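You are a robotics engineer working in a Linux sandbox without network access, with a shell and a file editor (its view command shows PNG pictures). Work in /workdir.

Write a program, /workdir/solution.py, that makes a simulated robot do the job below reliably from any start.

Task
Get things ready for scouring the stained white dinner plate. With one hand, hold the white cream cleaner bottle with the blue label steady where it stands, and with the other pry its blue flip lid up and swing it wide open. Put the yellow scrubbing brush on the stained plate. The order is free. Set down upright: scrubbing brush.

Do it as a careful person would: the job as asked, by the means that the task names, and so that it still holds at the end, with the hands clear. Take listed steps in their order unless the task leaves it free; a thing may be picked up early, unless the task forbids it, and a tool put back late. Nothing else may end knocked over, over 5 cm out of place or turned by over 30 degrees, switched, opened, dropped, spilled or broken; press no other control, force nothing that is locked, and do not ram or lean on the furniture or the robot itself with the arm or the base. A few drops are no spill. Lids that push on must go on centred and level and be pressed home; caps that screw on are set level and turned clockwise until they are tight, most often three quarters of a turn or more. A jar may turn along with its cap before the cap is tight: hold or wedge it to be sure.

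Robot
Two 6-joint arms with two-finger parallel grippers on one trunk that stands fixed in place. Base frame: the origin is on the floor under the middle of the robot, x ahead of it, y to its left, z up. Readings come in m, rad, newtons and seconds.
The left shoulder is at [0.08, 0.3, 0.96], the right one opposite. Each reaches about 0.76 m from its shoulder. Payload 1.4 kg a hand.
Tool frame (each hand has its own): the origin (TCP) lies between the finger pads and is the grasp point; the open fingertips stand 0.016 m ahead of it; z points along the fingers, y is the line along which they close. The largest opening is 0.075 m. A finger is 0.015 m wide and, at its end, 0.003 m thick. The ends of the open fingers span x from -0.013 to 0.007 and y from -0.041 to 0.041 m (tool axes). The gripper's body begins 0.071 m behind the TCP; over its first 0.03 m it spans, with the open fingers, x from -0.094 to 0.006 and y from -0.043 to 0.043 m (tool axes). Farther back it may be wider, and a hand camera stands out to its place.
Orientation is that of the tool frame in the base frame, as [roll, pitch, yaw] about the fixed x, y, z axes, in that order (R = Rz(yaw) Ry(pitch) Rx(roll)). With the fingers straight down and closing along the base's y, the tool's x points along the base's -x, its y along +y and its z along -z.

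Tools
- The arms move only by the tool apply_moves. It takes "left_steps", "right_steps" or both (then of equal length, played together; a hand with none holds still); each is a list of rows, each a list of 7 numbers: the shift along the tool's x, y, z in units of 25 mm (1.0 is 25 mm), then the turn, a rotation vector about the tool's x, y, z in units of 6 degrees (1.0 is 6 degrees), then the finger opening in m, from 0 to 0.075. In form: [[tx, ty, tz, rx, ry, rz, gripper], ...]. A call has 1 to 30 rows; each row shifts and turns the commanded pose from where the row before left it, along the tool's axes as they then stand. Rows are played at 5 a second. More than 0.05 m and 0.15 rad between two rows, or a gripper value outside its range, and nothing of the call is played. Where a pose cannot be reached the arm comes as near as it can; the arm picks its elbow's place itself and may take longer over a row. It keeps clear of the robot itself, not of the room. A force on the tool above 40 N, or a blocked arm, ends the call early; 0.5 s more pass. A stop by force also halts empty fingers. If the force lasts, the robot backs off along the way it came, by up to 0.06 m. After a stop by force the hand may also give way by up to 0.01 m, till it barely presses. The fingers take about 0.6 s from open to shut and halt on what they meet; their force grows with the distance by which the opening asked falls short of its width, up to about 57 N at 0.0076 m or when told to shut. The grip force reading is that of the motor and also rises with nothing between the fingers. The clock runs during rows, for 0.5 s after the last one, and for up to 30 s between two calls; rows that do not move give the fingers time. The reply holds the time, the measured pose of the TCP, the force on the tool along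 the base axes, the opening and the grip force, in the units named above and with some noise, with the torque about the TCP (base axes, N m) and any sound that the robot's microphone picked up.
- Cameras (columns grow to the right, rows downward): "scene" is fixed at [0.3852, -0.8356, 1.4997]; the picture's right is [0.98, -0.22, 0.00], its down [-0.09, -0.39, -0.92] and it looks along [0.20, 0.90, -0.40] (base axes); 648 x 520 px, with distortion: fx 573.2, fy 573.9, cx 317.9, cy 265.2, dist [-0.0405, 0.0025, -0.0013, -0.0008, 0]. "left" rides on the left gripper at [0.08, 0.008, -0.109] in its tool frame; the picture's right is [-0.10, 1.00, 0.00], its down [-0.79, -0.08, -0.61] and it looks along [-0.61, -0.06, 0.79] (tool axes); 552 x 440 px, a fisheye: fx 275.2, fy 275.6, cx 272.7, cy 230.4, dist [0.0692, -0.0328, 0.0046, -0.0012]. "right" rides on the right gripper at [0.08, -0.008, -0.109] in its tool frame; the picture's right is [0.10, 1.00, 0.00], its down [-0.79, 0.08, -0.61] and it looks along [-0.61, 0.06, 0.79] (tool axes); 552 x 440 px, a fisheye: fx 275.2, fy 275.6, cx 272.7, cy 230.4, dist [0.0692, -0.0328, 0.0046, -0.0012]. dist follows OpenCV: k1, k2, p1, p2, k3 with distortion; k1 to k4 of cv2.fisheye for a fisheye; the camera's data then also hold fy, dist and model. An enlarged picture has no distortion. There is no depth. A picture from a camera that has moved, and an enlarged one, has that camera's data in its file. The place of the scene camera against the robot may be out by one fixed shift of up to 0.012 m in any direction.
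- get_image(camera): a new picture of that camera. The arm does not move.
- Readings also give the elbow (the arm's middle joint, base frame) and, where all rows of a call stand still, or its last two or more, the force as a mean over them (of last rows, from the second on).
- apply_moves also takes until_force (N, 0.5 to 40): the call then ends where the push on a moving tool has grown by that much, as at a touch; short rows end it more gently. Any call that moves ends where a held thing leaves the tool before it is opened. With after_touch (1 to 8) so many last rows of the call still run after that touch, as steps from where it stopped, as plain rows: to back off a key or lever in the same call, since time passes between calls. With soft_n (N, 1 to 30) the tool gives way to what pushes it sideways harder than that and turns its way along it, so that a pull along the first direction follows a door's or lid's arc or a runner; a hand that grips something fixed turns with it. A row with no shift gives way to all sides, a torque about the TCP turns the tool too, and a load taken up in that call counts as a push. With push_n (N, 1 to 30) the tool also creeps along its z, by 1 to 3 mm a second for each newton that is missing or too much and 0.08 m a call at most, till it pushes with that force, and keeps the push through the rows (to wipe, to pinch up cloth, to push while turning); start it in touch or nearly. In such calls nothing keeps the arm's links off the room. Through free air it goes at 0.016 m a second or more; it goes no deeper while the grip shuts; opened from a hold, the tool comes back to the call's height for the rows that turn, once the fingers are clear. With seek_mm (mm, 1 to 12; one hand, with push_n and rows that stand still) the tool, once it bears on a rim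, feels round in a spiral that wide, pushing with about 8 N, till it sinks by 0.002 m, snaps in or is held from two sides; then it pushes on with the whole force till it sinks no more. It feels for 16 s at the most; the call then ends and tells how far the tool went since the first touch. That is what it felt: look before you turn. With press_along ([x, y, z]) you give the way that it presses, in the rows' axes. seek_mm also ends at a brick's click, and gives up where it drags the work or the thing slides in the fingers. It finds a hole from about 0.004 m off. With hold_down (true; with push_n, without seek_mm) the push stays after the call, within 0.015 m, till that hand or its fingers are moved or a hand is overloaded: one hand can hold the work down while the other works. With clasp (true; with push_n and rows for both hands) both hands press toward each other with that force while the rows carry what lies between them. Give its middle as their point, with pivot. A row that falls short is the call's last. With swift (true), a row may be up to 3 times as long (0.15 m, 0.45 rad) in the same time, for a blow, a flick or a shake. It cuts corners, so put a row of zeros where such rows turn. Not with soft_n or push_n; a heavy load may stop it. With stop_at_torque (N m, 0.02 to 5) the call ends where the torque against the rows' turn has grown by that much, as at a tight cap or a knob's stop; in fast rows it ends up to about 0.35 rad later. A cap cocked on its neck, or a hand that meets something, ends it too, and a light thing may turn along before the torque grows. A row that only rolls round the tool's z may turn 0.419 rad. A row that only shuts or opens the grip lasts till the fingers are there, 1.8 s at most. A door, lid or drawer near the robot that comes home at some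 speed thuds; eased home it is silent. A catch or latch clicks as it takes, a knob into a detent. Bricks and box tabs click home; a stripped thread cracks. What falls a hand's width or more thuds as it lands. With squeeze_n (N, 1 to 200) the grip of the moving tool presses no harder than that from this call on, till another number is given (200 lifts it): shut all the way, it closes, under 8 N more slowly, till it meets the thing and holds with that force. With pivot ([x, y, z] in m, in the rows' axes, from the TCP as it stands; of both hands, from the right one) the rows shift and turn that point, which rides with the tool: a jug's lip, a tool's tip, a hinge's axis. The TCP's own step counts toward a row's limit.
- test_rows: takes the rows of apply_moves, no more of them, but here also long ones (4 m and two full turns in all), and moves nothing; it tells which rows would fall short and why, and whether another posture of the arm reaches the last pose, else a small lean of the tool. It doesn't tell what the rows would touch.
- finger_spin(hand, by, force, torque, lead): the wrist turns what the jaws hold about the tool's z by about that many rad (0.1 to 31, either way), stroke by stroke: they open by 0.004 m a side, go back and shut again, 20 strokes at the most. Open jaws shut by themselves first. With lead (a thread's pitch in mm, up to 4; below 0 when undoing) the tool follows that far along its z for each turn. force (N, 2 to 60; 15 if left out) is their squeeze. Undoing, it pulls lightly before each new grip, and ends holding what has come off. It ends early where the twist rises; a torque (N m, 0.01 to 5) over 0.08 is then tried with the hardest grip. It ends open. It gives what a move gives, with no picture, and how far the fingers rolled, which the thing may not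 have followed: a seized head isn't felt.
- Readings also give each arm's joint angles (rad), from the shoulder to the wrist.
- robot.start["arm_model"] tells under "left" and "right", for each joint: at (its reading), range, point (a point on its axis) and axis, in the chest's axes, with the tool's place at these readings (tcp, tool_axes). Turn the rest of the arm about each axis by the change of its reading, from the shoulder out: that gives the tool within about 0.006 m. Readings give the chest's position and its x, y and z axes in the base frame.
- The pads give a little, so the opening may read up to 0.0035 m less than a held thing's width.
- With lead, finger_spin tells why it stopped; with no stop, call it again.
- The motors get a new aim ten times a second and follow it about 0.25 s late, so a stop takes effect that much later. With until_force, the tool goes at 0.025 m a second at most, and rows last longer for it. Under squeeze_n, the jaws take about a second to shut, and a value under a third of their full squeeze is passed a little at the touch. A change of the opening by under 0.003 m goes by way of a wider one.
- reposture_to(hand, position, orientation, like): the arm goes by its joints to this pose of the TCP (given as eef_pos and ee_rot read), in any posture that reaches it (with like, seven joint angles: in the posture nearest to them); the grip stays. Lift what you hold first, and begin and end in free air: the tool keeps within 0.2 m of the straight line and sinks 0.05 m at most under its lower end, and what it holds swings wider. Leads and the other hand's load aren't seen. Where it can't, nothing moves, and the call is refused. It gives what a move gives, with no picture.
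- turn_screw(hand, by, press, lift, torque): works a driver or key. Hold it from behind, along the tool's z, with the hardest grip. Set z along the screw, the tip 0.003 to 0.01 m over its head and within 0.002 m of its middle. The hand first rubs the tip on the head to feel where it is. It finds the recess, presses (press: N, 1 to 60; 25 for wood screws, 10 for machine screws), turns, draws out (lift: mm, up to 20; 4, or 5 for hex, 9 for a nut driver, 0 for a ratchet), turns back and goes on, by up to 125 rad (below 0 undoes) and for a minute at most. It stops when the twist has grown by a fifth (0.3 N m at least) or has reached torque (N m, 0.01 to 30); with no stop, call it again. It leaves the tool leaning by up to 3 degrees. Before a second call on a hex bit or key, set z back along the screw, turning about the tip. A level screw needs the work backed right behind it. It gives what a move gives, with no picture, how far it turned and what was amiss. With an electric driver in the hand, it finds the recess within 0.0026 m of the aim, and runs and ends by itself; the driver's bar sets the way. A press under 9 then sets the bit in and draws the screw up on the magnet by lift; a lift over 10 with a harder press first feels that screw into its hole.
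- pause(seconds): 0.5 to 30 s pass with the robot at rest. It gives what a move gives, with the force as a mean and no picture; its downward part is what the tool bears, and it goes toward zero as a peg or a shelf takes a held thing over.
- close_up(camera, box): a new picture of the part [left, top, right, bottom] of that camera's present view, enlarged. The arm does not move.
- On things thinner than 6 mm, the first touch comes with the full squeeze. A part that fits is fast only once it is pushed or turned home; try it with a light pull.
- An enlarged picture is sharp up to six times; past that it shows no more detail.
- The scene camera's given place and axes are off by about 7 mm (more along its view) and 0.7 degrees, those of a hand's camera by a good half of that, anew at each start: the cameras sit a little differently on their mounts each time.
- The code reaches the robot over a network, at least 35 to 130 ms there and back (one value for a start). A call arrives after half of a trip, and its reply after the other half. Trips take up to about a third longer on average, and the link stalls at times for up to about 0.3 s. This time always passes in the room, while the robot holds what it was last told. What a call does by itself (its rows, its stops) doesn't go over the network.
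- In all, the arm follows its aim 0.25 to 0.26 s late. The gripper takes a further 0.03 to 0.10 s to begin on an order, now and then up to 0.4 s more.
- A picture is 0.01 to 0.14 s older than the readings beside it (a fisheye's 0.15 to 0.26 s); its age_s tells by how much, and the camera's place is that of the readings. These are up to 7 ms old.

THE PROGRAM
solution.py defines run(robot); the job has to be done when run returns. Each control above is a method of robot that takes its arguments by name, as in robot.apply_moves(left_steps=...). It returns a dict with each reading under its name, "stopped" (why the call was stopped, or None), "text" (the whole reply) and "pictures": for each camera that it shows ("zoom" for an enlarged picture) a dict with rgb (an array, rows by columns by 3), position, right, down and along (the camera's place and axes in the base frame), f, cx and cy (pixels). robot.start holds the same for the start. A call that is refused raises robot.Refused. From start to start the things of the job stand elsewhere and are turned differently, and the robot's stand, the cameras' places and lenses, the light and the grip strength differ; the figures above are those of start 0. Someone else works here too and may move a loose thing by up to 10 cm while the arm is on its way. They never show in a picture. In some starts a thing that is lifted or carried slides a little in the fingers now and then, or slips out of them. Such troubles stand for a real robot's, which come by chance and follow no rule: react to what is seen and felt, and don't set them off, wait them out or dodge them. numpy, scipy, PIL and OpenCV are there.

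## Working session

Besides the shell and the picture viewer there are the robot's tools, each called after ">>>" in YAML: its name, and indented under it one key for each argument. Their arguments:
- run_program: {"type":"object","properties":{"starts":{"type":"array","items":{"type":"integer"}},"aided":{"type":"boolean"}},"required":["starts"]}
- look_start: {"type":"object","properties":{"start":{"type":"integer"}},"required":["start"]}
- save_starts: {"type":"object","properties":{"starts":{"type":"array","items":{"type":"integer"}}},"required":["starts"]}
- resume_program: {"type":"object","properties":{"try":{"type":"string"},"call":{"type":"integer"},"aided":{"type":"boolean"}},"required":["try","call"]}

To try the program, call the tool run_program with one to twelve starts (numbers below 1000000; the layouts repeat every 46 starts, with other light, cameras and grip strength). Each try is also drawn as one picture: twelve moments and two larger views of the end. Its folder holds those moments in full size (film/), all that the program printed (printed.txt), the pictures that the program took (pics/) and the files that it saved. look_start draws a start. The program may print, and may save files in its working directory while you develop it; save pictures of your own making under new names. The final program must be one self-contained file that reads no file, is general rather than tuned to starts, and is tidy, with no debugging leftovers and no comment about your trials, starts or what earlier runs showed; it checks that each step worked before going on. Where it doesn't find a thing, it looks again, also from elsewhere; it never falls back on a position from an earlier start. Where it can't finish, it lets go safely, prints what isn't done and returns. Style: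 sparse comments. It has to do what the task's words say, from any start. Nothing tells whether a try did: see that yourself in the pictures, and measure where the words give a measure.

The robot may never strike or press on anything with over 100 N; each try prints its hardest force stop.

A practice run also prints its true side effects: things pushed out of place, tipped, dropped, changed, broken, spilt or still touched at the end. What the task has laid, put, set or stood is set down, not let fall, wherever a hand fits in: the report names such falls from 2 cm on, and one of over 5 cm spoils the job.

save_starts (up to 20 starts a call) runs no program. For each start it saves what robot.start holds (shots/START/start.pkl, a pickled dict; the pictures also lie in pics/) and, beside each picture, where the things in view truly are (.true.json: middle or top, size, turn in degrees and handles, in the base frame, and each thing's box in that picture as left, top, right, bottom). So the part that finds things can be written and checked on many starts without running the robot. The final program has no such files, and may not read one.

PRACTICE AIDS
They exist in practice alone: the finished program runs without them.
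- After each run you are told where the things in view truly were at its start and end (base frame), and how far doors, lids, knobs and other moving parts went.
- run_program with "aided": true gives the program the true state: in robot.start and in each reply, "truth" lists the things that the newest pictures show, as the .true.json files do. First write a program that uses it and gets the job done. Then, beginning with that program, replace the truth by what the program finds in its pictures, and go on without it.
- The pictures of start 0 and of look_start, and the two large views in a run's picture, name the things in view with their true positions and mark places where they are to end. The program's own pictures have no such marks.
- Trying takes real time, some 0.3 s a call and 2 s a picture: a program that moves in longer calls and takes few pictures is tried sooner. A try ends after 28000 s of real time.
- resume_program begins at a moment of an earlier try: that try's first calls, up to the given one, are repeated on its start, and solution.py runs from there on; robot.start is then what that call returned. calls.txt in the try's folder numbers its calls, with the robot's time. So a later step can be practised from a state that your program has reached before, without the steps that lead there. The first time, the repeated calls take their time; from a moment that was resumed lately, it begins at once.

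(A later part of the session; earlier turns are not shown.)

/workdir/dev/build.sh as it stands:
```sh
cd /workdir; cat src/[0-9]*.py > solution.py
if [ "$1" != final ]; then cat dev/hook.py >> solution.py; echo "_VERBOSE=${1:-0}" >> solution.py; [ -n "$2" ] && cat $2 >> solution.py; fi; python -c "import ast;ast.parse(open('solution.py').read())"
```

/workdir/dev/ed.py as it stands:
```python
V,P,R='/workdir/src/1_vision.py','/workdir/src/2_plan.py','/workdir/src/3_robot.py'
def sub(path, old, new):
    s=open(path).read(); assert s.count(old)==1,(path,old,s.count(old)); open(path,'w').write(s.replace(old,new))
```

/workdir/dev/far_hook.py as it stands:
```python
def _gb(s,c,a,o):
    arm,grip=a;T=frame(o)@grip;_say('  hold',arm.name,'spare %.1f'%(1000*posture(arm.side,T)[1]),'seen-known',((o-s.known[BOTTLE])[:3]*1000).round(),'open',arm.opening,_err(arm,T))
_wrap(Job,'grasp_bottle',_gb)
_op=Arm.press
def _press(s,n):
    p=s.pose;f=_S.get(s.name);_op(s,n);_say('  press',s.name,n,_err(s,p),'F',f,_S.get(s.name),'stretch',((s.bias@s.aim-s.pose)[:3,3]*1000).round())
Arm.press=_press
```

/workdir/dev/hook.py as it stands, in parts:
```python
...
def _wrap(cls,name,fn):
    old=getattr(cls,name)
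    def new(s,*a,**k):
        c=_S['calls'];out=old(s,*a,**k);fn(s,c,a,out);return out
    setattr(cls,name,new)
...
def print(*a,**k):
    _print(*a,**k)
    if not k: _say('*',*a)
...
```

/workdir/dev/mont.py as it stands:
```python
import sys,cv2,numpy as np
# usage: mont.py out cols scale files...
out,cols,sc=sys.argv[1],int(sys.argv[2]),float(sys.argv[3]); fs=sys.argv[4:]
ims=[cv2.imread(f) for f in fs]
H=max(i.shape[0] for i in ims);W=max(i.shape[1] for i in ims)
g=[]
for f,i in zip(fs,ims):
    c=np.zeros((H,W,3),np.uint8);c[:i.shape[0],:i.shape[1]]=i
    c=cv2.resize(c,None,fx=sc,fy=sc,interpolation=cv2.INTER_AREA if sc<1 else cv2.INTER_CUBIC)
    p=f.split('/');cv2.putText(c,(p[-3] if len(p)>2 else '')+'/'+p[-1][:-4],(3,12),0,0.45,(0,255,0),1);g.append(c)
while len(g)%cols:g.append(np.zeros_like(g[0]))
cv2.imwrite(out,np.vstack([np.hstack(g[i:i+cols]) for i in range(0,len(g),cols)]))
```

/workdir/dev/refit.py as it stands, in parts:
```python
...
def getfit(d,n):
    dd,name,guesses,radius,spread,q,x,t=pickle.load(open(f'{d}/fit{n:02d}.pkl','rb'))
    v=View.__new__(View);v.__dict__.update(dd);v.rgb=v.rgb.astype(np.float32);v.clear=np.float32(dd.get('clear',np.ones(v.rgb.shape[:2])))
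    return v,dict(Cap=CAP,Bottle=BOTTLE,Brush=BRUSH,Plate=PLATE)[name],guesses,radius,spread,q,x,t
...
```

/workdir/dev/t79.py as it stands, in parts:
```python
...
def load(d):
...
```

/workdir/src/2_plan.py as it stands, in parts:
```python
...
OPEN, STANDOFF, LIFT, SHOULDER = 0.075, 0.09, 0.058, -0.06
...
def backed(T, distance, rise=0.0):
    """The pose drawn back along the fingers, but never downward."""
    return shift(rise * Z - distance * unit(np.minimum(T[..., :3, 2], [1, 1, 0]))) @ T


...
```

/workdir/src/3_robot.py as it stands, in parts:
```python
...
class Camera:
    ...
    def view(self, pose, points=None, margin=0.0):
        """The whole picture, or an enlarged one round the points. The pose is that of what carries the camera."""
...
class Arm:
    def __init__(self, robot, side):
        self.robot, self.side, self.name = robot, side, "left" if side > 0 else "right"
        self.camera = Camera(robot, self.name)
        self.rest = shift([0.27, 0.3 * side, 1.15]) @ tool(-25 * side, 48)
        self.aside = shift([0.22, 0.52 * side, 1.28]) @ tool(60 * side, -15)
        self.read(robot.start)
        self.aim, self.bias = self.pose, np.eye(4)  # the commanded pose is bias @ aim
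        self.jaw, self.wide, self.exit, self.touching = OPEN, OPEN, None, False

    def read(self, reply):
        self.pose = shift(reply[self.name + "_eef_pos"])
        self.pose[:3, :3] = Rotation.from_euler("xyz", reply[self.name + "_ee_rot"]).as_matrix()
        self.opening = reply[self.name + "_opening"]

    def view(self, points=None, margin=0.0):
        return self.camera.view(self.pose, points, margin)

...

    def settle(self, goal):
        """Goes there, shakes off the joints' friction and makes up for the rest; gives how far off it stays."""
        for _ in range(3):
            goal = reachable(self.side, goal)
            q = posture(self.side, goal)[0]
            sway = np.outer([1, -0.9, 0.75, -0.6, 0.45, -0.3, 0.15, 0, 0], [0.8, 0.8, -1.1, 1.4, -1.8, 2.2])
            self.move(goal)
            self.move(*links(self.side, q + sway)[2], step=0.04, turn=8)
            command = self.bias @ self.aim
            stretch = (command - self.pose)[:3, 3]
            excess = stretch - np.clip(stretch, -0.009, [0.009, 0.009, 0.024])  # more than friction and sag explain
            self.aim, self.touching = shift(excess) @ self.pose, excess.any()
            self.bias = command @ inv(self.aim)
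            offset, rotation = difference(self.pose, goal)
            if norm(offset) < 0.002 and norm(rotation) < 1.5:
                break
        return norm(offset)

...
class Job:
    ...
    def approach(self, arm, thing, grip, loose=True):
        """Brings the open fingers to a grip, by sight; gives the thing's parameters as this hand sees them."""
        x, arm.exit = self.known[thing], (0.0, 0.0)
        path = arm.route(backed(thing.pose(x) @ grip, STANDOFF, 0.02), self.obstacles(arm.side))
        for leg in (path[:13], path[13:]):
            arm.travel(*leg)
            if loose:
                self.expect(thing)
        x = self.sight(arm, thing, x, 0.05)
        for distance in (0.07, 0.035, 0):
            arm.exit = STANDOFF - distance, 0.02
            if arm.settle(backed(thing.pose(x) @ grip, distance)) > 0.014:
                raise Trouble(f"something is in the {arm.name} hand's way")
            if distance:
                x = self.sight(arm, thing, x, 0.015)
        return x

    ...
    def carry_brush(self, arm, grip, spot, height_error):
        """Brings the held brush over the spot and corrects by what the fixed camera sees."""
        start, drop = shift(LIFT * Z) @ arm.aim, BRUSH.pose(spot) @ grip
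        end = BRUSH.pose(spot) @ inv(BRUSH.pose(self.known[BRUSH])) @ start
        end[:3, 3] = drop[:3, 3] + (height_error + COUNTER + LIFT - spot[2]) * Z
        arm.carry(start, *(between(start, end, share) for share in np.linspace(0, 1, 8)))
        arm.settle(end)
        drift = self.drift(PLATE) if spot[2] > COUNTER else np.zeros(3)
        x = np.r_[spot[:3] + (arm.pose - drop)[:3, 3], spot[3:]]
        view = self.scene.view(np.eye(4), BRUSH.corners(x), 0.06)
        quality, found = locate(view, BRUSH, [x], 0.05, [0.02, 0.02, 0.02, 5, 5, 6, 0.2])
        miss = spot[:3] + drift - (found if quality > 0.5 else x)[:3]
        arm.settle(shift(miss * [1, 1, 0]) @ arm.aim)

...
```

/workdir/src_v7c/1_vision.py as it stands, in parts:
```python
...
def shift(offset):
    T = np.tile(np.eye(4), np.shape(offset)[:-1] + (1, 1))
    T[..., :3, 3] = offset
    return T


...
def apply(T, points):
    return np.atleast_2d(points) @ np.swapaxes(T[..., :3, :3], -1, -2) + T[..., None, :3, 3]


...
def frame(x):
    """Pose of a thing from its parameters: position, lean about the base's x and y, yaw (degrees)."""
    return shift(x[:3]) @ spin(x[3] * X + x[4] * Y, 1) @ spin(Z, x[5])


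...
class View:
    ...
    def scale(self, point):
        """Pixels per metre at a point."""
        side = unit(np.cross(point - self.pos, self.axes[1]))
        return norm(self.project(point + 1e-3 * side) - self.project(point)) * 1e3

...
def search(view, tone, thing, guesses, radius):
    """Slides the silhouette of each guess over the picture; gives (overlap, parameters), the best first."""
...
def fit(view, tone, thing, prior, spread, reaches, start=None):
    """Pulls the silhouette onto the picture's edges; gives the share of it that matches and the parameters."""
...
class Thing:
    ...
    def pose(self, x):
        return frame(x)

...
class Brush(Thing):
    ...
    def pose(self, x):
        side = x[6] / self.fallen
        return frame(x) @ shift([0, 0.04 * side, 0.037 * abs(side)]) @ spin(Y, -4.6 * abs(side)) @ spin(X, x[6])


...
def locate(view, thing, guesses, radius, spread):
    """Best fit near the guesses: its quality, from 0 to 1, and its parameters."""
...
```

```bash
cd /workdir && python - <<'EOF'
import glob,re,numpy as np
np.set_printoptions(suppress=True,precision=0,linewidth=200)
D=[]
for d in sorted(glob.glob('runs/07[017]_*')):
    base={};first=False;load=False
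    for l in open(d+'/dbg.txt'):
        if l.startswith('fit') and l.rstrip().endswith('H 0.05'): first=True;load=False
        if 'carry' in l: load=True
        m=re.search(r'settle (\w+) .*stretch \[(.*?)\]',l)
        if m and not load:
            s=np.array(m[2].split(),float)
            if first: base[m[1]]=s;first=False
            elif m[1] in base:
                D.append(s-base[m[1]])
                if abs(D[-1]).max()>8: print(d[5:],m[1],'base',base[m[1]],'diff',D[-1],'TOUCH' in l)
D=np.array(D);print(len(D),np.percentile(D,[0.5,2,50,98,99.5],axis=0))
EOF
awk '/plan hold/{f=1} f' runs/077_start1282/dbg.txt | grep -v " Plate \| Brush " | cut -c1-190 | sed -n 1,34p
```

```text
070_start1185 left base [ 2. -1. -3.] diff [-3.  2. 10.] False
070_start1185 left base [ 2. -1. -3.] diff [-2.  0. 10.] False
070_start1185 left base [ 2. -1. -3.] diff [-2.  0. 11.] False
070_start1340 right base [ 1.  1. -2.] diff [-1.  3. 10.] False
070_start1340 right base [ 1.  1. -2.] diff [-1. -1.  9.] False
070_start1341 right base [-1. -0.  5.] diff [ -1.   3. -12.] False
070_start1341 right base [-1. -0.  5.] diff [ -3.   5. -12.] False
070_start1341 right base [-1. -0.  5.] diff [-10.  11.  -3.] True
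070_start1341 right base [-1. -0.  5.] diff [ 9. -1.  3.] False
070_start1341 right base [-1. -0.  5.] diff [-1.  6. 10.] False
070_start1341 right base [-1. -0.  5.] diff [-6. 11. 14.] True
070_start1341 right base [-1. -0.  5.] diff [-9. 11. 14.] True
071_start1267 right base [-1. -1. 10.] diff [  1.   1. -13.] False
071_start1267 right base [-1. -1. 10.] diff [  1.   1. -12.] False
071_start1275 right base [-1. -0. 10.] diff [  3.   1. -11.] False
071_start1280 right base [-2. -1.  8.] diff [  1.   3. -11.] False
071_start1280 right base [-2. -1.  8.] diff [ 1.  1. -9.] False
071_start1295 right base [-1.  1.  8.] diff [  2.   1. -11.] False
071_start1315 right base [ 0.  0. -2.] diff [ 1. -0.  9.] False
071_start1340 right base [ 1.  0. -2.] diff [-2. -2. 10.] False
071_start1340 right base [ 1.  0. -2.] diff [-3. -2. 11.] False
077_start1282 right base [-1. -2.  7.] diff [  2.   2. -10.] False
077_start1282 right base [-1. -2.  7.] diff [  2.   2. -11.] False
077_start1282 left base [ 1. -0.  1.] diff [  5.  14. -15.] True
077_start1315 right base [ -5.  -3. -17.] diff [ 1.  1. -9.] True
752 [[ -4.  -3. -12.]
 [ -3.  -2.  -8.]
 [  0.   0.   0.]
 [  3.   2.   8.]
 [  4.   7.  10.]]
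plan hold 16.3 -1 h108 t-26 r0 z-34
fit14 c74 Bottle q0.82 [530 292 1103|-1.4 0.5 310.5|-0] true [533 294 1106|0.0 0.0 -53.0|-0] S 0.11
fit15 c76 Bottle q0.83 [530 293 1103|-1.4 0.6 310.3|-0] true [533 294 1106|0.0 0.0 -53.0|-0] S 0.11
fit16 c77 Bottle q0.69 [542 303 1116|3.5 -2.5 309.7|-0] true [533 294 1106|0.0 0.0 -53.0|-0] H 0.05
  settle right 3 [ 0.8 -1.1  0.6] [-0.1  0.1  0.1] stretch [-1. -2.  7.] F [0.5, 0.8, -2.1] 
fit17 c84 Bottle q0.70 [543 299 1120|1.4 -1.2 310.0|-0] true [533 294 1106|0.0 0.0 -53.0|-0] H 0.015
  settle right 2 [-1.6 -0.  -0.2] [ 0.1 -0.   0.2] stretch [ 1.  0. -3.] F [-0.6, -2.0, 0.6] 
fit18 c89 Bottle q0.45 [545 298 1126|2.1 -1.9 311.5|-0] true [533 294 1106|0.0 0.0 -53.0|-0] H 0.015
  settle right 1 [-4.2  1.4 -7. ] [ 0.1 -0.3 -0.2] stretch [ 1.  0. -4.] F [-3.3, -3.1, 0.6] 
  c92 jaws right (0, 40) 0.0394 [-1.3 -0.8  0.9] [ 0.1 -0.2  0. ]
  hold right spare -1.9 seen-known [15.  7. 21.] open 0.0394 [-5.5  0.6 -6.2] [ 0.3 -0.4 -0.2]
  press right 4 [-0.9  0.7 -4.7] [-0.2 -2.3 -0.4] F [-0.8, -1.4, 1.4] [5.5, 7.1, 3.3] stretch [  9.   7. -50.]
fit19 c100 Bottle q0.68 [537 291 1099|1.3 0.8 304.4|-0] true [531 292 1106|1.0 0.0 -54.0|-0] H 0.05
  settle left 1 [ 0.9  0.2 -0.8] [ 0.2  0.2 -0. ] stretch [ 1. -0.  1.] F [-1.5, 0.2, -0.4] 
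fit20 c103 Bottle q0.66 [537 291 1101|1.3 0.4 305.2|-0] true [531 292 1106|1.0 0.0 -54.0|-0] H 0.015
  settle left 3 [-2.2  0.2  0.4] [ 0.2 -0.6 -0.1] stretch [-2. -2. -6.] F [0.4, 0.9, -1.4] 
fit21 c110 Bottle q0.63 [536 290 1101|1.3 0.5 305.2|-0] true [531 292 1106|1.0 0.0 -53.0|-0] H 0.015
  settle left 3 [-5.  -4.8 -2.8] [ 1.2 -0.1 -0.1] stretch [  6.  14. -14.] F [-7.6, 0.0, 1.0] TOUCH
fit22 c117 Cap q0.23 [537 284 1100|1.7 1.5 305.3|0] true [538 287 1106|3.0 0.0 -55.0|-0] H 
fit23 c122 Bottle q0.54 [543 282 1097|0.4 0.1 305.3|-0] true [533 291 1106|1.0 0.0 -54.0|-0] H 0.05
* the left hand does not see the lid
fit25 c130 Bottle q0.84 [530 289 1103|-1.3 0.6 310.2|-0] true [534 292 1106|0.0 0.0 -54.0|-0] S 0.04
plan hold 16.3 -1 h108 t-26 r0 z-34
fit27 c135 Bottle q0.80 [531 290 1103|-1.4 0.5 310.2|-0] true [534 292 1106|0.0 0.0 -54.0|-0] S 0.11
fit28 c137 Bottle q0.80 [532 292 1104|-1.5 0.6 310.1|-0] true [534 292 1106|0.0 0.0 -54.0|-0] S 0.11
fit29 c138 Bottle q0.66 [540 295 1108|-0.8 1.7 308.2|-0] true [534 292 1106|0.0 0.0 -54.0|-0] H 0.05
  settle right 1 [ 1.1 -0.6  0.1] [-0.2  0.2  0.2] stretch [ 1. -0. -3.] F [0.4, 0.2, 0.7] 
fit30 c141 Bottle q0.66 [541 291 1108|-0.6 1.5 307.7|-0] true [534 292 1106|0.0 0.0 -54.0|-0] H 0.015
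  settle right 1 [-0.  -0.2  0.3] [-0.2  0.   0.1] stretch [ 1. -0. -3.] F [-3.0, -3.6, 0.6] 
fit31 c144 Bottle q0.48 [541 291 1110|-0.4 1.4 307.6|-0] true [534 292 1106|0.0 0.0 -54.0|-0] H 0.015
  settle right 1 [ 0.6  0.3 -1. ] [ 0.1  0.1 -0. ] stretch [ 1. -0. -2.] F [-3.6, -3.4, 0.5] 
  c147 jaws right (0, 40) 0.053 [-0.9 -1.4  0. ] [ 0.5 -0.2 -0.1]
  hold right spare 14.7 seen-known [11.  2.  5.] open 0.053 [-0.3 -1.1 -1. ] [ 0.6 -0.2 -0.2]
  press right 4 [ 0.6  0.5 -3.3] [-0.2 -2.2 -0.3] F [-0.8, -1.5, -0.1] [-3.0, -3.2, 2.8] stretch [  5.   4. -47.]
```

```bash
cd /workdir && python - <<'EOF'
import glob,re,numpy as np
out={}
for d in sorted(glob.glob('runs/0[4-7]*')):
    try: L=open(d+'/dbg.txt').read().split('\n')
    except: continue
    plan=None;fits=[]
    for l in L:
        if l.startswith('plan hold') and 'z' in l: plan=l;fits=[]
        m=re.match(r'fit\d+ c\d+ Bottle q([\d.]+) \[\S+ \S+ (\d+)\|(\S+) (\S+) .* H ',l)
        if m: fits.append((float(m[1]),int(m[2])))
        m=re.search(r'jaws (\w+) \(0, 40\) ([\d.]+)',l)
        if m and plan and 'z-34' in plan or m and plan and 'z-3' in plan: print(d[5:],int(d.split('start')[1])%46,plan[10:],m[1],round(float(m[2])*1000),fits[-3:])
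EOF
python dev/mont.py dev/m.png 3 0.7 runs/077_start1282/fit1[678].jpg runs/077_start1282/fit29.jpg runs/077_start1282/fit3[01].jpg
```

```text
040_start117 25 12.5 -1 h-36 t-26 r0 z-34 left 50 [(0.79, 1112), (0.78, 1113), (0.7, 1113)]
040_start117 25 13.3 -1 h-36 t-26 r0 z-34 right 45 [(0.67, 1126), (0.74, 1126), (0.43, 1126)]
040_start119 27 15.3 -1 h108 t-26 r0 z-34 left 45 [(0.76, 1111), (0.74, 1111), (0.59, 1111)]
040_start119 27 19.5 -1 h108 t-26 r0 z-34 right 38 [(0.81, 1101), (0.58, 1103), (0.46, 1105)]
040_start125 33 16.9 -1 h96 t-26 r0 z-34 right 39 [(0.73, 1125), (0.57, 1124), (0.45, 1123)]
040_start130 38 12.6 -1 h48 t-26 r0 z-34 right 54 [(0.85, 1109), (0.64, 1111), (0.48, 1114)]
040_start132 40 14.0 -1 h108 t-26 r0 z-34 right 53 [(0.76, 1108), (0.59, 1109), (0.51, 1111)]
040_start99 7 15.8 -1 h108 t-26 r0 z-34 right 43 [(0.69, 1118), (0.61, 1125), (0.52, 1126)]
040_start99 7 16.8 -1 h108 t-26 r0 z-34 right 44 [(0.73, 1119), (0.62, 1126), (0.47, 1127)]
040_start99 7 23.2 -1 h96 t-26 r0 z-34 right 52 [(0.71, 1118), (0.62, 1122), (0.5, 1122)]
043_start165 27 14.8 -1 h108 t-26 r0 z-34 right 54 [(0.77, 1100), (0.59, 1103), (0.43, 1104)]
043_start165 27 14.8 -1 h108 t-26 r0 z-34 left 47 [(0.8, 1112), (0.77, 1111), (0.58, 1111)]
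043_start176 38 10.6 -1 h48 t-26 r0 z-34 right 49 [(0.84, 1110), (0.66, 1111), (0.51, 1112)]
043_start178 40 11.9 -1 h120 t-26 r0 z-34 right 39 [(0.72, 1109), (0.58, 1110), (0.48, 1116)]
055_start237 7 15.6 -1 h108 t-26 r0 z-34 right 50 [(0.8, 1122), (0.55, 1124), (0.4, 1120)]
055_start237 7 15.6 -1 h108 t-26 r0 z-34 left 45 [(0.78, 1122), (0.73, 1122), (0.52, 1120)]
056_start165 27 15.0 -1 h108 t-26 r0 z-34 right 50 [(0.78, 1101), (0.59, 1103), (0.46, 1106)]
056_start165 27 15.0 -1 h108 t-26 r0 z-34 left 47 [(0.81, 1112), (0.79, 1112), (0.58, 1111)]
056_start178 40 11.8 -1 h120 t-26 r0 z-34 right 42 [(0.72, 1109), (0.57, 1111), (0.54, 1111)]
056_start257 27 13.4 -1 h120 t-26 r0 z-34 right 50 [(0.79, 1102), (0.68, 1104), (0.39, 1107)]
056_start257 27 13.4 -1 h120 t-26 r0 z-34 left 45 [(0.73, 1111), (0.64, 1111), (0.42, 1111)]
056_start263 33 13.7 -1 h108 t-26 r0 z-34 right 41 [(0.79, 1127), (0.56, 1124), (0.45, 1125)]
060_start579 27 12.9 -1 h120 t-26 r0 z-34 right 39 [(0.68, 1114), (0.53, 1120), (0.37, 1119)]
060_start579 27 12.9 -1 h120 t-26 r0 z-34 left 45 [(0.77, 1111), (0.71, 1111), (0.48, 1112)]
065_start835 7 17.9 -1 h108 t-26 r0 z-34 right 47 [(0.76, 1119), (0.57, 1119), (0.51, 1125)]
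065_start855 27 15.7 -1 h108 t-26 r0 z-34 left 45 [(0.77, 1111), (0.67, 1111), (0.5, 1111)]
065_start855 27 21.8 -1 h108 t-26 r0 z-34 right 40 [(0.78, 1102), (0.59, 1103), (0.48, 1114)]
065_start855 27 21.8 -1 h108 t-26 r0 z-34 left 45 [(0.77, 1110), (0.63, 1110), (0.42, 1111)]
065_start861 33 16.8 -1 h96 t-26 r0 z-34 left 45 [(0.8, 1117), (0.76, 1117), (0.61, 1116)]
065_start861 33 26.3 -1 h96 t-26 r0 z-34 right 39 [(0.8, 1125), (0.57, 1124), (0.48, 1124)]
065_start881 7 18.2 -1 h108 t-26 r0 z-34 right 40 [(0.75, 1118), (0.58, 1119), (0.49, 1119)]
065_start901 27 17.0 -1 h108 t-26 r0 z-34 left 45 [(0.78, 1111), (0.78, 1112), (0.62, 1112)]
065_start901 27 13.4 -1 h120 t-26 r0 z-34 left 45 [(0.79, 1111), (0.78, 1112), (0.61, 1112)]
065_start901 27 12.6 -1 h120 t-26 r0 z-34 left 45 [(0.79, 1111), (0.77, 1111), (0.63, 1112)]
065_start901 27 13.1 -1 h120 t-26 r0 z-34 right 44 [(0.74, 1104), (0.59, 1105), (0.44, 1106)]
065_start901 27 13.1 -1 h120 t-26 r0 z-34 left 45 [(0.8, 1111), (0.78, 1112), (0.56, 1112)]
065_start907 33 15.9 -1 h96 t-26 r0 z-34 left 45 [(0.79, 1117), (0.76, 1117), (0.63, 1116)]
065_start907 33 16.2 -1 h96 t-26 r0 z-34 right 53 [(0.76, 1127), (0.57, 1124), (0.54, 1123)]
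065_start927 7 18.7 -1 h108 t-26 r0 z-34 right 51 [(0.77, 1119), (0.57, 1119), (0.47, 1125)]
065_start947 27 14.6 -1 h108 t-26 r0 z-34 left 45 [(0.78, 1111), (0.75, 1111), (0.59, 1111)]
065_start947 27 16.6 -1 h108 t-26 r0 z-34 right 39 [(0.81, 1101), (0.61, 1104), (0.46, 1106)]
065_start947 27 16.6 -1 h108 t-26 r0 z-34 left 45 [(0.78, 1110), (0.71, 1111), (0.52, 1112)]
065_start953 33 23.2 -1 h96 t-26 r0 z-34 right 39 [(0.8, 1125), (0.62, 1124), (0.47, 1124)]
065_start973 7 17.8 -1 h108 t-26 r0 z-34 right 45 [(0.75, 1118), (0.6, 1119), (0.55, 1124)]
065_start993 27 14.9 -1 h108 t-26 r0 z-34 left 45 [(0.77, 1111), (0.71, 1112), (0.54, 1112)]
065_start993 27 22.9 -1 h108 t-26 r0 z-34 right 39 [(0.8, 1100), (0.57, 1103), (0.44, 1105)]
065_start993 27 22.9 -1 h108 t-26 r0 z-34 left 47 [(0.8, 1112), (0.79, 1112), (0.59, 1112)]
065_start999 33 16.5 -1 h96 t-26 r0 z-34 right 39 [(0.81, 1127), (0.56, 1124), (0.44, 1124)]
066_start1039 27 14.6 -1 h108 t-26 r0 z-34 left 45 [(0.78, 1110), (0.77, 1111), (0.6, 1112)]
066_start1039 27 12.8 -1 h120 t-26 r0 z-34 left 45 [(0.78, 1110), (0.78, 1111), (0.6, 1112)]
066_start1039 27 11.7 -1 h132 t-26 r0 z-34 left 45 [(0.79, 1110), (0.78, 1111), (0.6, 1112)]
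066_start1039 27 12.6 -1 h120 t-26 r0 z-34 right 47 [(0.79, 1103), (0.63, 1105), (0.48, 1113)]
066_start1039 27 12.6 -1 h120 t-26 r0 z-34 left 45 [(0.8, 1110), (0.76, 1111), (0.53, 1112)]
066_start1045 33 16.3 -1 h96 t-26 r0 z-34 right 39 [(0.83, 1125), (0.58, 1124), (0.45, 1124)]
066_start1050 38 18.4 -1 h48 t-18 r0 z-32 right 39 [(0.85, 1110), (0.75, 1111), (0.53, 1113)]
066_start1052 40 13.6 -1 h108 t-26 r0 z-34 right 40 [(0.75, 1119), (0.59, 1110), (0.52, 1111)]
066_start1085 27 14.9 -1 h108 t-26 r0 z-34 left 45 [(0.76, 1111), (0.75, 1111), (0.62, 1111)]
066_start1085 27 12.8 -1 h120 t-26 r0 z-34 left 45 [(0.78, 1110), (0.75, 1111), (0.61, 1111)]
066_start1085 27 11.7 -1 h132 t-26 r0 z-34 left 45 [(0.79, 1110), (0.75, 1111), (0.61, 1110)]
066_start1085 27 12.7 -1 h120 t-26 r0 z-34 right 47 [(0.76, 1103), (0.54, 1104), (0.41, 1109)]
066_start1096 38 25.0 -1 h48 t-18 r0 z-32 right 48 [(0.85, 1110), (0.76, 1111), (0.53, 1113)]
066_start861 33 16.9 -1 h96 t-26 r0 z-34 right 39 [(0.8, 1125), (0.57, 1124), (0.46, 1123)]
066_start901 27 17.3 -1 h108 t-26 r0 z-34 left 45 [(0.79, 1112), (0.76, 1112), (0.62, 1112)]
066_start901 27 12.8 -1 h120 t-26 r0 z-34 left 45 [(0.79, 1111), (0.78, 1112), (0.61, 1112)]
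066_start901 27 13.2 -1 h120 t-26 r0 z-34 right 50 [(0.75, 1103), (0.58, 1104), (0.44, 1106)]
066_start901 27 13.2 -1 h120 t-26 r0 z-34 left 45 [(0.81, 1111), (0.78, 1111), (0.55, 1112)]
066_start907 33 16.5 -1 h96 t-26 r0 z-34 right 53 [(0.78, 1127), (0.57, 1124), (0.52, 1124)]
069_start1085 27 14.9 -1 h108 t-26 r0 z-34 left 45 [(0.78, 1109), (0.79, 1110), (0.75, 1111)]
069_start1085 27 12.9 -1 h120 t-26 r0 z-34 left 45 [(0.78, 1109), (0.78, 1110), (0.76, 1111)]
069_start1085 27 13.3 -1 h120 t-26 r0 z-34 right 45 [(0.78, 1101), (0.77, 1104), (0.58, 1105)]
069_start1085 27 13.3 -1 h120 t-26 r0 z-34 left 45 [(0.78, 1109), (0.79, 1110), (0.75, 1111)]
069_start1157 7 21.3 -1 h108 t-26 r0 z-34 right 46 [(0.78, 1118), (0.79, 1119), (0.56, 1119)]
069_start1157 7 19.5 -1 h108 t-26 r0 z-34 right 45 [(0.64, 1119), (0.79, 1121), (0.56, 1120)]
069_start1175 25 19.8 -1 h-36 t-26 r0 z-34 right 45 [(0.69, 1127), (0.71, 1127), (0.76, 1125)]
069_start1177 27 14.8 -1 h108 t-26 r0 z-34 left 45 [(0.79, 1109), (0.79, 1111), (0.76, 1111)]
069_start1177 27 17.5 -1 h108 t-26 r0 z-34 right 51 [(0.81, 1100), (0.77, 1101), (0.58, 1104)]
069_start1177 27 17.5 -1 h108 t-26 r0 z-34 left 45 [(0.79, 1109), (0.8, 1110), (0.78, 1111)]
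069_start1183 33 16.6 -1 h96 t-26 r0 z-34 right 48 [(0.73, 1125), (0.8, 1124), (0.59, 1124)]
069_start1188 38 28.1 -1 h48 t-18 r0 z-32 right 54 [(0.8, 1110), (0.84, 1111), (0.76, 1110)]
069_start1190 40 21.5 -1 h108 t-26 r0 z-34 right 39 [(0.79, 1108), (0.79, 1108), (0.61, 1109)]
069_start1223 27 14.9 -1 h108 t-26 r0 z-34 left 45 [(0.79, 1111), (0.79, 1112), (0.77, 1112)]
069_start1223 27 12.9 -1 h120 t-26 r0 z-34 left 45 [(0.79, 1111), (0.79, 1112), (0.77, 1112)]
069_start1223 27 14.6 -1 h108 t-26 r0 z-34 right 62 [(0.81, 1099), (0.75, 1101), (0.58, 1103)]
069_start1223 27 14.6 -1 h108 t-26 r0 z-34 left 45 [(0.78, 1110), (0.8, 1111), (0.76, 1112)]
069_start1269 27 14.7 -1 h108 t-26 r0 z-34 left 45 [(0.78, 1110), (0.78, 1111), (0.77, 1112)]
069_start1269 27 13.0 -1 h120 t-26 r0 z-34 left 45 [(0.78, 1110), (0.78, 1111), (0.75, 1111)]
069_start1269 27 14.5 -1 h108 t-26 r0 z-34 right 45 [(0.81, 1099), (0.74, 1101), (0.58, 1104)]
069_start1269 27 14.5 -1 h108 t-26 r0 z-34 left 45 [(0.76, 1109), (0.78, 1110), (0.75, 1112)]
070_start1085 27 18.2 -1 h108 t-26 r0 z-34 left 45 [(0.79, 1109), (0.79, 1110), (0.75, 1111)]
070_start1085 27 14.7 -1 h120 t-26 r0 z-34 left 45 [(0.78, 1109), (0.78, 1110), (0.76, 1111)]
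070_start1085 27 18.1 -1 h108 t-26 r0 z-34 right 53 [(0.81, 1099), (0.79, 1101), (0.57, 1104)]
070_start1085 27 18.1 -1 h108 t-26 r0 z-34 left 45 [(0.78, 1109), (0.78, 1110), (0.75, 1111)]
070_start1313 25 17.9 -1 h-36 t-26 r0 z-34 right 49 [(0.73, 1127), (0.78, 1125), (0.75, 1124)]
070_start1315 27 14.9 -1 h120 t-26 r0 z-34 left 45 [(0.77, 1111), (0.78, 1112), (0.75, 1112)]
070_start1315 27 14.3 -1 h120 t-26 r0 z-34 left 45 [(0.77, 1111), (0.78, 1111), (0.76, 1112)]
070_start1315 27 13.8 -1 h132 t-26 r0 z-34 left 45 [(0.76, 1111), (0.78, 1111), (0.76, 1112)]
070_start1315 27 14.3 -1 h120 t-26 r0 z-34 right 44 [(0.76, 1100), (0.75, 1103), (0.58, 1104)]
070_start1315 27 14.3 -1 h120 t-26 r0 z-34 left 45 [(0.74, 1111), (0.77, 1111), (0.73, 1111)]
070_start1321 33 27.4 -1 h96 t-26 r0 z-34 right 39 [(0.65, 1125), (0.8, 1125), (0.59, 1124)]
070_start1326 38 13.8 -1 h48 t-26 r0 z-34 right 51 [(0.79, 1110), (0.82, 1110), (0.77, 1111)]
070_start1328 40 19.8 -1 h108 t-26 r0 z-34 right 39 [(0.74, 1107), (0.81, 1107), (0.6, 1110)]
071_start1267 25 19.7 -1 h-36 t-26 r0 z-34 right 47 [(0.77, 1125), (0.78, 1125), (0.75, 1124)]
071_start1275 33 18.2 -1 h96 t-26 r0 z-34 right 46 [(0.67, 1125), (0.7, 1128), (0.41, 1130)]
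071_start1280 38 21.1 -1 h48 t-26 r0 z-34 right 50 [(0.79, 1110), (0.84, 1111), (0.56, 1112)]
071_start1282 40 16.3 -1 h108 t-26 r0 z-34 right 58 [(0.7, 1107), (0.66, 1109), (0.49, 1110)]
071_start1295 7 19.1 -1 h108 t-26 r0 z-34 right 50 [(0.76, 1118), (0.77, 1119), (0.57, 1119)]
071_start1313 25 18.0 -1 h-36 t-26 r0 z-34 right 46 [(0.7, 1126), (0.78, 1124), (0.77, 1125)]
071_start1315 27 14.9 -1 h120 t-26 r0 z-34 left 45 [(0.77, 1111), (0.78, 1112), (0.76, 1112)]
071_start1315 27 13.6 -1 h132 t-26 r0 z-34 left 45 [(0.77, 1110), (0.78, 1111), (0.76, 1112)]
071_start1315 27 14.3 -1 h120 t-26 r0 z-34 right 47 [(0.74, 1099), (0.76, 1103), (0.57, 1105)]
071_start1315 27 14.3 -1 h120 t-26 r0 z-34 left 45 [(0.76, 1111), (0.75, 1111), (0.72, 1112)]
077_start1267 25 19.8 -1 h-36 t-26 r0 z-34 right 48 [(0.7, 1125), (0.78, 1124), (0.77, 1124)]
077_start1275 33 18.2 -1 h96 t-26 r0 z-34 right 52 [(0.67, 1125), (0.67, 1128), (0.39, 1131)]
077_start1280 38 22.3 -1 h48 t-26 r0 z-34 right 50 [(0.79, 1110), (0.84, 1111), (0.56, 1111)]
077_start1282 40 16.3 -1 h108 t-26 r0 z-34 right 39 [(0.69, 1116), (0.7, 1120), (0.45, 1126)]
077_start1282 40 16.3 -1 h108 t-26 r0 z-34 right 53 [(0.66, 1108), (0.66, 1108), (0.48, 1110)]
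077_start1295 7 19.1 -1 h108 t-26 r0 z-34 right 50 [(0.81, 1119), (0.78, 1119), (0.57, 1120)]
077_start1315 27 14.9 -1 h120 t-26 r0 z-34 left 45 [(0.77, 1111), (0.77, 1111), (0.77, 1112)]
077_start1315 27 13.7 -1 h132 t-26 r0 z-34 left 45 [(0.78, 1111), (0.78, 1111), (0.76, 1111)]
077_start1315 27 13.7 -1 h132 t-26 r0 z-34 left 46 [(0.77, 1111), (0.77, 1111), (0.76, 1112)]
```

View /workdir/dev/m.png

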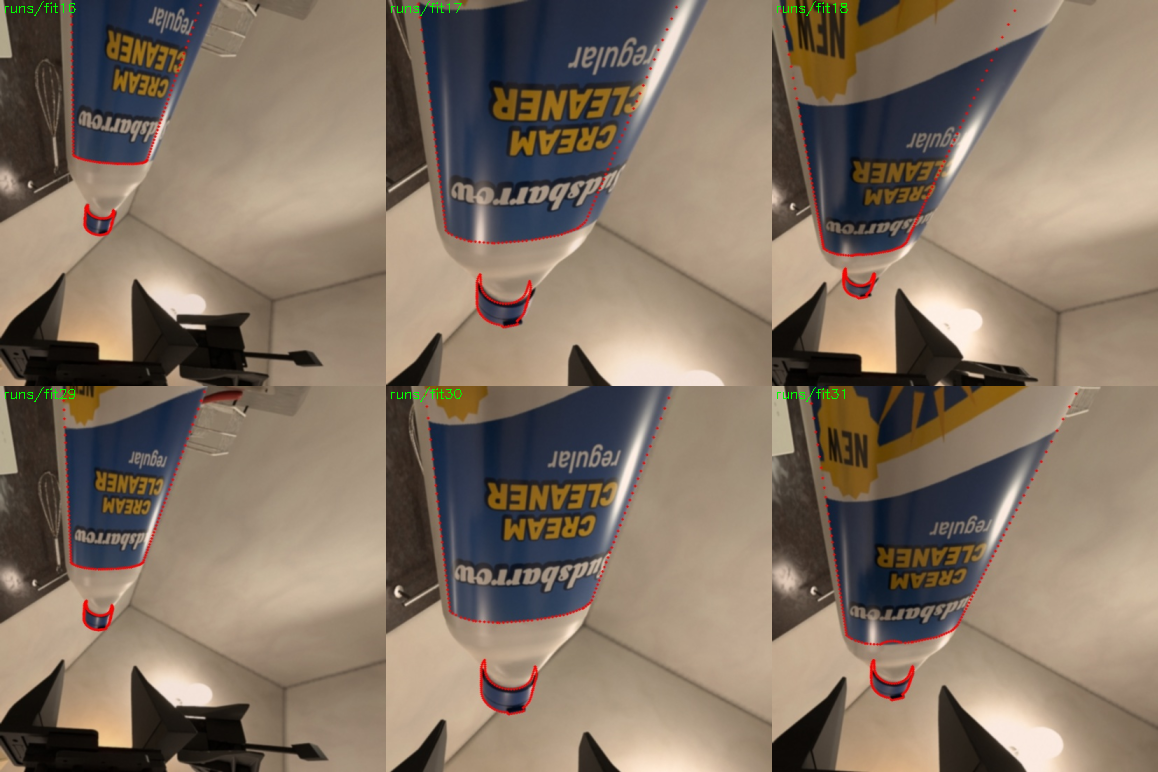

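```bash
cd /workdir && python - <<'EOF'
import sys;sys.path.insert(0,'dev')
from ed import *
sub(R,'''        self.jaw, self.wide, self.exit, self.touching = OPEN, OPEN, None, False
''','''        self.jaw, self.wide, self.exit, self.sag, self.touching = OPEN, OPEN, None, np.zeros(3), False
''')
sub(R,'''    def settle(self, goal):
        """Goes there, shakes off the joints' friction and makes up for the rest; gives how far off it stays."""
''','''    def settle(self, goal, free=False):
        """Goes there, shakes off the joints' friction and makes up for the rest; gives how far off it stays.

        In free air it learns how far the arm sags. Much more than that elsewhere is a touch, and is not pushed against.
        """
''')
sub(R,'''            stretch = (command - self.pose)[:3, 3]
            excess = stretch - np.clip(stretch, -0.009, [0.009, 0.009, 0.024])  # more than friction and sag explain
''','''            stretch, play = (command - self.pose)[:3, 3], [0.008, 0.008, 0.016]
            self.sag = stretch if free else self.sag
            excess = stretch - np.clip(stretch, self.sag - play, self.sag + play)
''')
sub(R,'''            if arm.settle(backed(thing.pose(x) @ grip, distance)) > 0.014:''','''            if arm.settle(backed(thing.pose(x) @ grip, distance), free=distance > 0.05) > 0.014:''')
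sub(R,'''        arm.settle(end)
''','''        arm.settle(end, free=True)
''')
sub(R,'''        arm.settle(shift(miss * [1, 1, 0]) @ arm.aim)''','''        arm.settle(shift(miss * [1, 1, 0]) @ arm.aim, free=True)''')
EOF
sed -i 's/^_wrap(Arm,.settle.,lambda s,c,a,o/_wrap(Arm,"settle",lambda s,c,a,o/' dev/hook.py; cat dev/refit.py; nproc
```

```text
from util import *
def getfit(d,n):
    dd,name,guesses,radius,spread,q,x,t=pickle.load(open(f'{d}/fit{n:02d}.pkl','rb'))
    v=View.__new__(View);v.__dict__.update(dd);v.rgb=v.rgb.astype(np.float32);v.clear=np.float32(dd.get('clear',np.ones(v.rgb.shape[:2])))
    return v,dict(Cap=CAP,Bottle=BOTTLE,Brush=BRUSH,Plate=PLATE)[name],guesses,radius,spread,q,x,t
def f(x): return '-' if x is None else '[%.1f %.1f %.1f|%.1f %.1f %.1f'%(*x[:3]*1000,*x[3:6])+('|%.0f]'%x[6] if len(x)>6 else ']')
if __name__=='__main__':
    d=sys.argv[1] if '/' in sys.argv[1] else sorted(glob.glob('runs/*_start'+sys.argv[1]))[-1];ims=[]
    for n in map(int,sys.argv[2:]):
        v,th,g,r,sp,q0,x0,t=getfit(d,n);q,x=locate(v,th,g,r,sp);print(n,th.name,'%.2f'%q0,f(x0),'-> %.2f'%q,f(x),f(t));ims.append(overlay(v,th,x))
    sheet(ims,4,(400,320),sys.argv[2:])
2
```

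```bash
cd /workdir && cat dev/util.py | head -20; cat > dev/t90.py <<'EOF'
import sys;sys.path.insert(0,'dev')
from refit import *
import util,re
from multiprocessing import Pool
G=locate.__globals__
def locate2(view, thing, guesses, radius, spread, mm):
    tone, best = thing.colour(view.rgb), (0.0, guesses[0])
    k=int(mm/1000*view.scale(apply(frame(guesses[0]),thing.middle)[0]))|1
    if mm: tone=cv2.morphologyEx(tone.astype(np.float32),cv2.MORPH_CLOSE,np.ones((k,k),np.uint8))
    for _, x in search(view, tone, thing, guesses, radius)[:5]:
        prior = np.r_[guesses[0][:5], x[5:]]
        match, x = fit(view, tone, thing, prior, spread[:len(x)], [0.008, 0.006, 0.004, 0.003, 0.002, 0.001], x)
        for overlap, _ in search(view, tone, thing, [x], 0):
            best = max(best, (np.sqrt(match * max(overlap, 0)), x), key=lambda item: item[0])
    return best
def chain(job):
    d,ns=job;out={}
    for mm in (0,5,9):
        xs=[];x=None
        for n in ns:
            v,th,g,r,sp,q0,x0,t=getfit(d,n)
            if x is not None: g=[x]+[np.r_[x[:3]+e,x[3:]] for e in product((-r/4,r/4),repeat=3)]
            q,x=locate2(v,th,g,r,sp,mm);xs.append(np.r_[x[:6],q])
        out[mm]=np.array(xs)
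    return d,ns,out,t
if __name__=='__main__':
    jobs=[]
    for d in sorted(glob.glob('runs/07[017]_*')+glob.glob('runs/069_*')):
        cur=[]
        for l in open(d+'/dbg.txt'):
            m=re.match(r'fit(\d+) c\d+ Bottle .* H (0.05|0.015)\s*$',l)
            if m:
                cur=[int(m[1])] if m[2]=='0.05' else cur+[int(m[1])]
                if len(cur)==3: jobs.append((d,cur))
    print(len(jobs))
    R=Pool(2).map(chain,jobs);pickle.dump(R,open('dev/t90.pkl','wb'))
EOF
time timeout 560 python dev/t90.py
```

```text
import sys,json,glob,cv2,numpy as np,pickle
sys.path.insert(0,'/workdir/dev')
def load(f):
    d=json.load(open(f[:-4]+'.json'));d['rgb']=cv2.imread(f)[...,::-1].copy();return d
src=''.join(open(f).read() for f in sorted(glob.glob('/workdir/src/[0-9]*.py')))
exec(compile(src,'main','exec'),globals())
def overlay(v,thing,x,col=(255,0,0),im=None):
    im=v.rgb.astype(np.uint8).copy() if im is None else im;S=Silhouette(v,thing,x);i,j,sh,n=S.outline(thing.grain);P=thing.placed(x,S.vertices)
    for u in v.project(P[i]*(1-sh)+P[j]*sh): cv2.circle(im,(int(u[0]*16),int(u[1]*16)),16,col,-1,cv2.LINE_AA,4)
    return im
def sheet(ims,cols,size=None,names=None,out='/workdir/dev/m.png'):
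    size=size or ims[0].shape[1::-1];g=[cv2.resize(i,size,interpolation=cv2.INTER_AREA) for i in ims]
    for k,n in enumerate(names or []): cv2.putText(g[k],str(n),(3,13),0,0.45,(0,255,0),1)
    while len(g)%cols: g.append(0*g[0])
    cv2.imwrite(out,np.vstack([np.hstack(g[i:i+cols]) for i in range(0,len(g),cols)])[...,::-1])
def truex(T,thing):
    if thing.name in('bottle','lid'):
        t=T['cream cleaner'];l=T.get('cream cleaner flip lid',{});return np.array([*t['centre'][:2],1.105,0,0,t['yaw'],l.get('now',0)])
    t=T['scrubbing brush' if thing.name=='brush' else 'dinner plate'];return np.array([*t['centre'][:2],t['foot_top_z'][0],0,0,*([t['yaw'],0] if thing.name=='brush' else [0])])
def diff(x,t):
131
real	2m18.800s
user	4m22.543s
sys	0m0.847s
```

```bash
cd /workdir && python - <<'EOF'
import pickle,numpy as np
np.set_printoptions(suppress=True,precision=1,linewidth=200)
R=pickle.load(open('dev/t90.pkl','rb'))
for mm in (0,5,9):
    sp=np.array([np.linalg.norm(o[mm][2,:3]-o[mm][0,:3])*1000 for d,n,o,t in R]);q=np.array([o[mm][:,6] for d,n,o,t in R])
    print(mm,'spread',np.percentile(sp,[50,90,97,100]),'q',(100*np.percentile(q,[0,5,50],axis=0)).round())
for d,n,o,t in R:
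    df=np.linalg.norm(o[0][2,:3]-o[5][2,:3])*1000;df9=np.linalg.norm(o[0][2,:3]-o[9][2,:3])*1000
    if max(df,df9)>2.5: print(d[5:],n,*[(o[m][2,:3]*1000).round() for m in (0,5,9)],[round(np.linalg.norm(o[m][2,:3]-o[m][0,:3])*1000) for m in (0,5,9)],(t[:3]*1000).round())
EOF
```

```text
0 spread [3.5 5.5 6.1 9.6] q [[64. 65. 41.]
 [68. 70. 56.]
 [78. 78. 75.]]
5 spread [ 3.5  5.6  6.7 15.7] q [[65. 69. 44.]
 [71. 72. 58.]
 [79. 81. 77.]]
9 spread [ 3.6  5.6  6.6 16.8] q [[69. 68. 47.]
 [72. 75. 62.]
 [80. 82. 77.]]
077_start1282 [16, 17, 18] [ 540.  293. 1110.] [ 544.  297. 1122.] [ 544.  297. 1123.] [5, 16, 17] [ 533.  294. 1106.]
```

```bash
cd /workdir && cat dev/far_hook.py > dev/x_hook.py && cat >> dev/x_hook.py <<'EOF'
def _inj(s,c,a,o): s.bias=shift([-0.005,-0.003,-0.025*(1 if s.side<0 else -1)])@s.bias
_wrap(Arm,'prepare',_inj)
EOF
bash dev/build.sh 0 dev/x_hook.py
```

```text
(no output)
```

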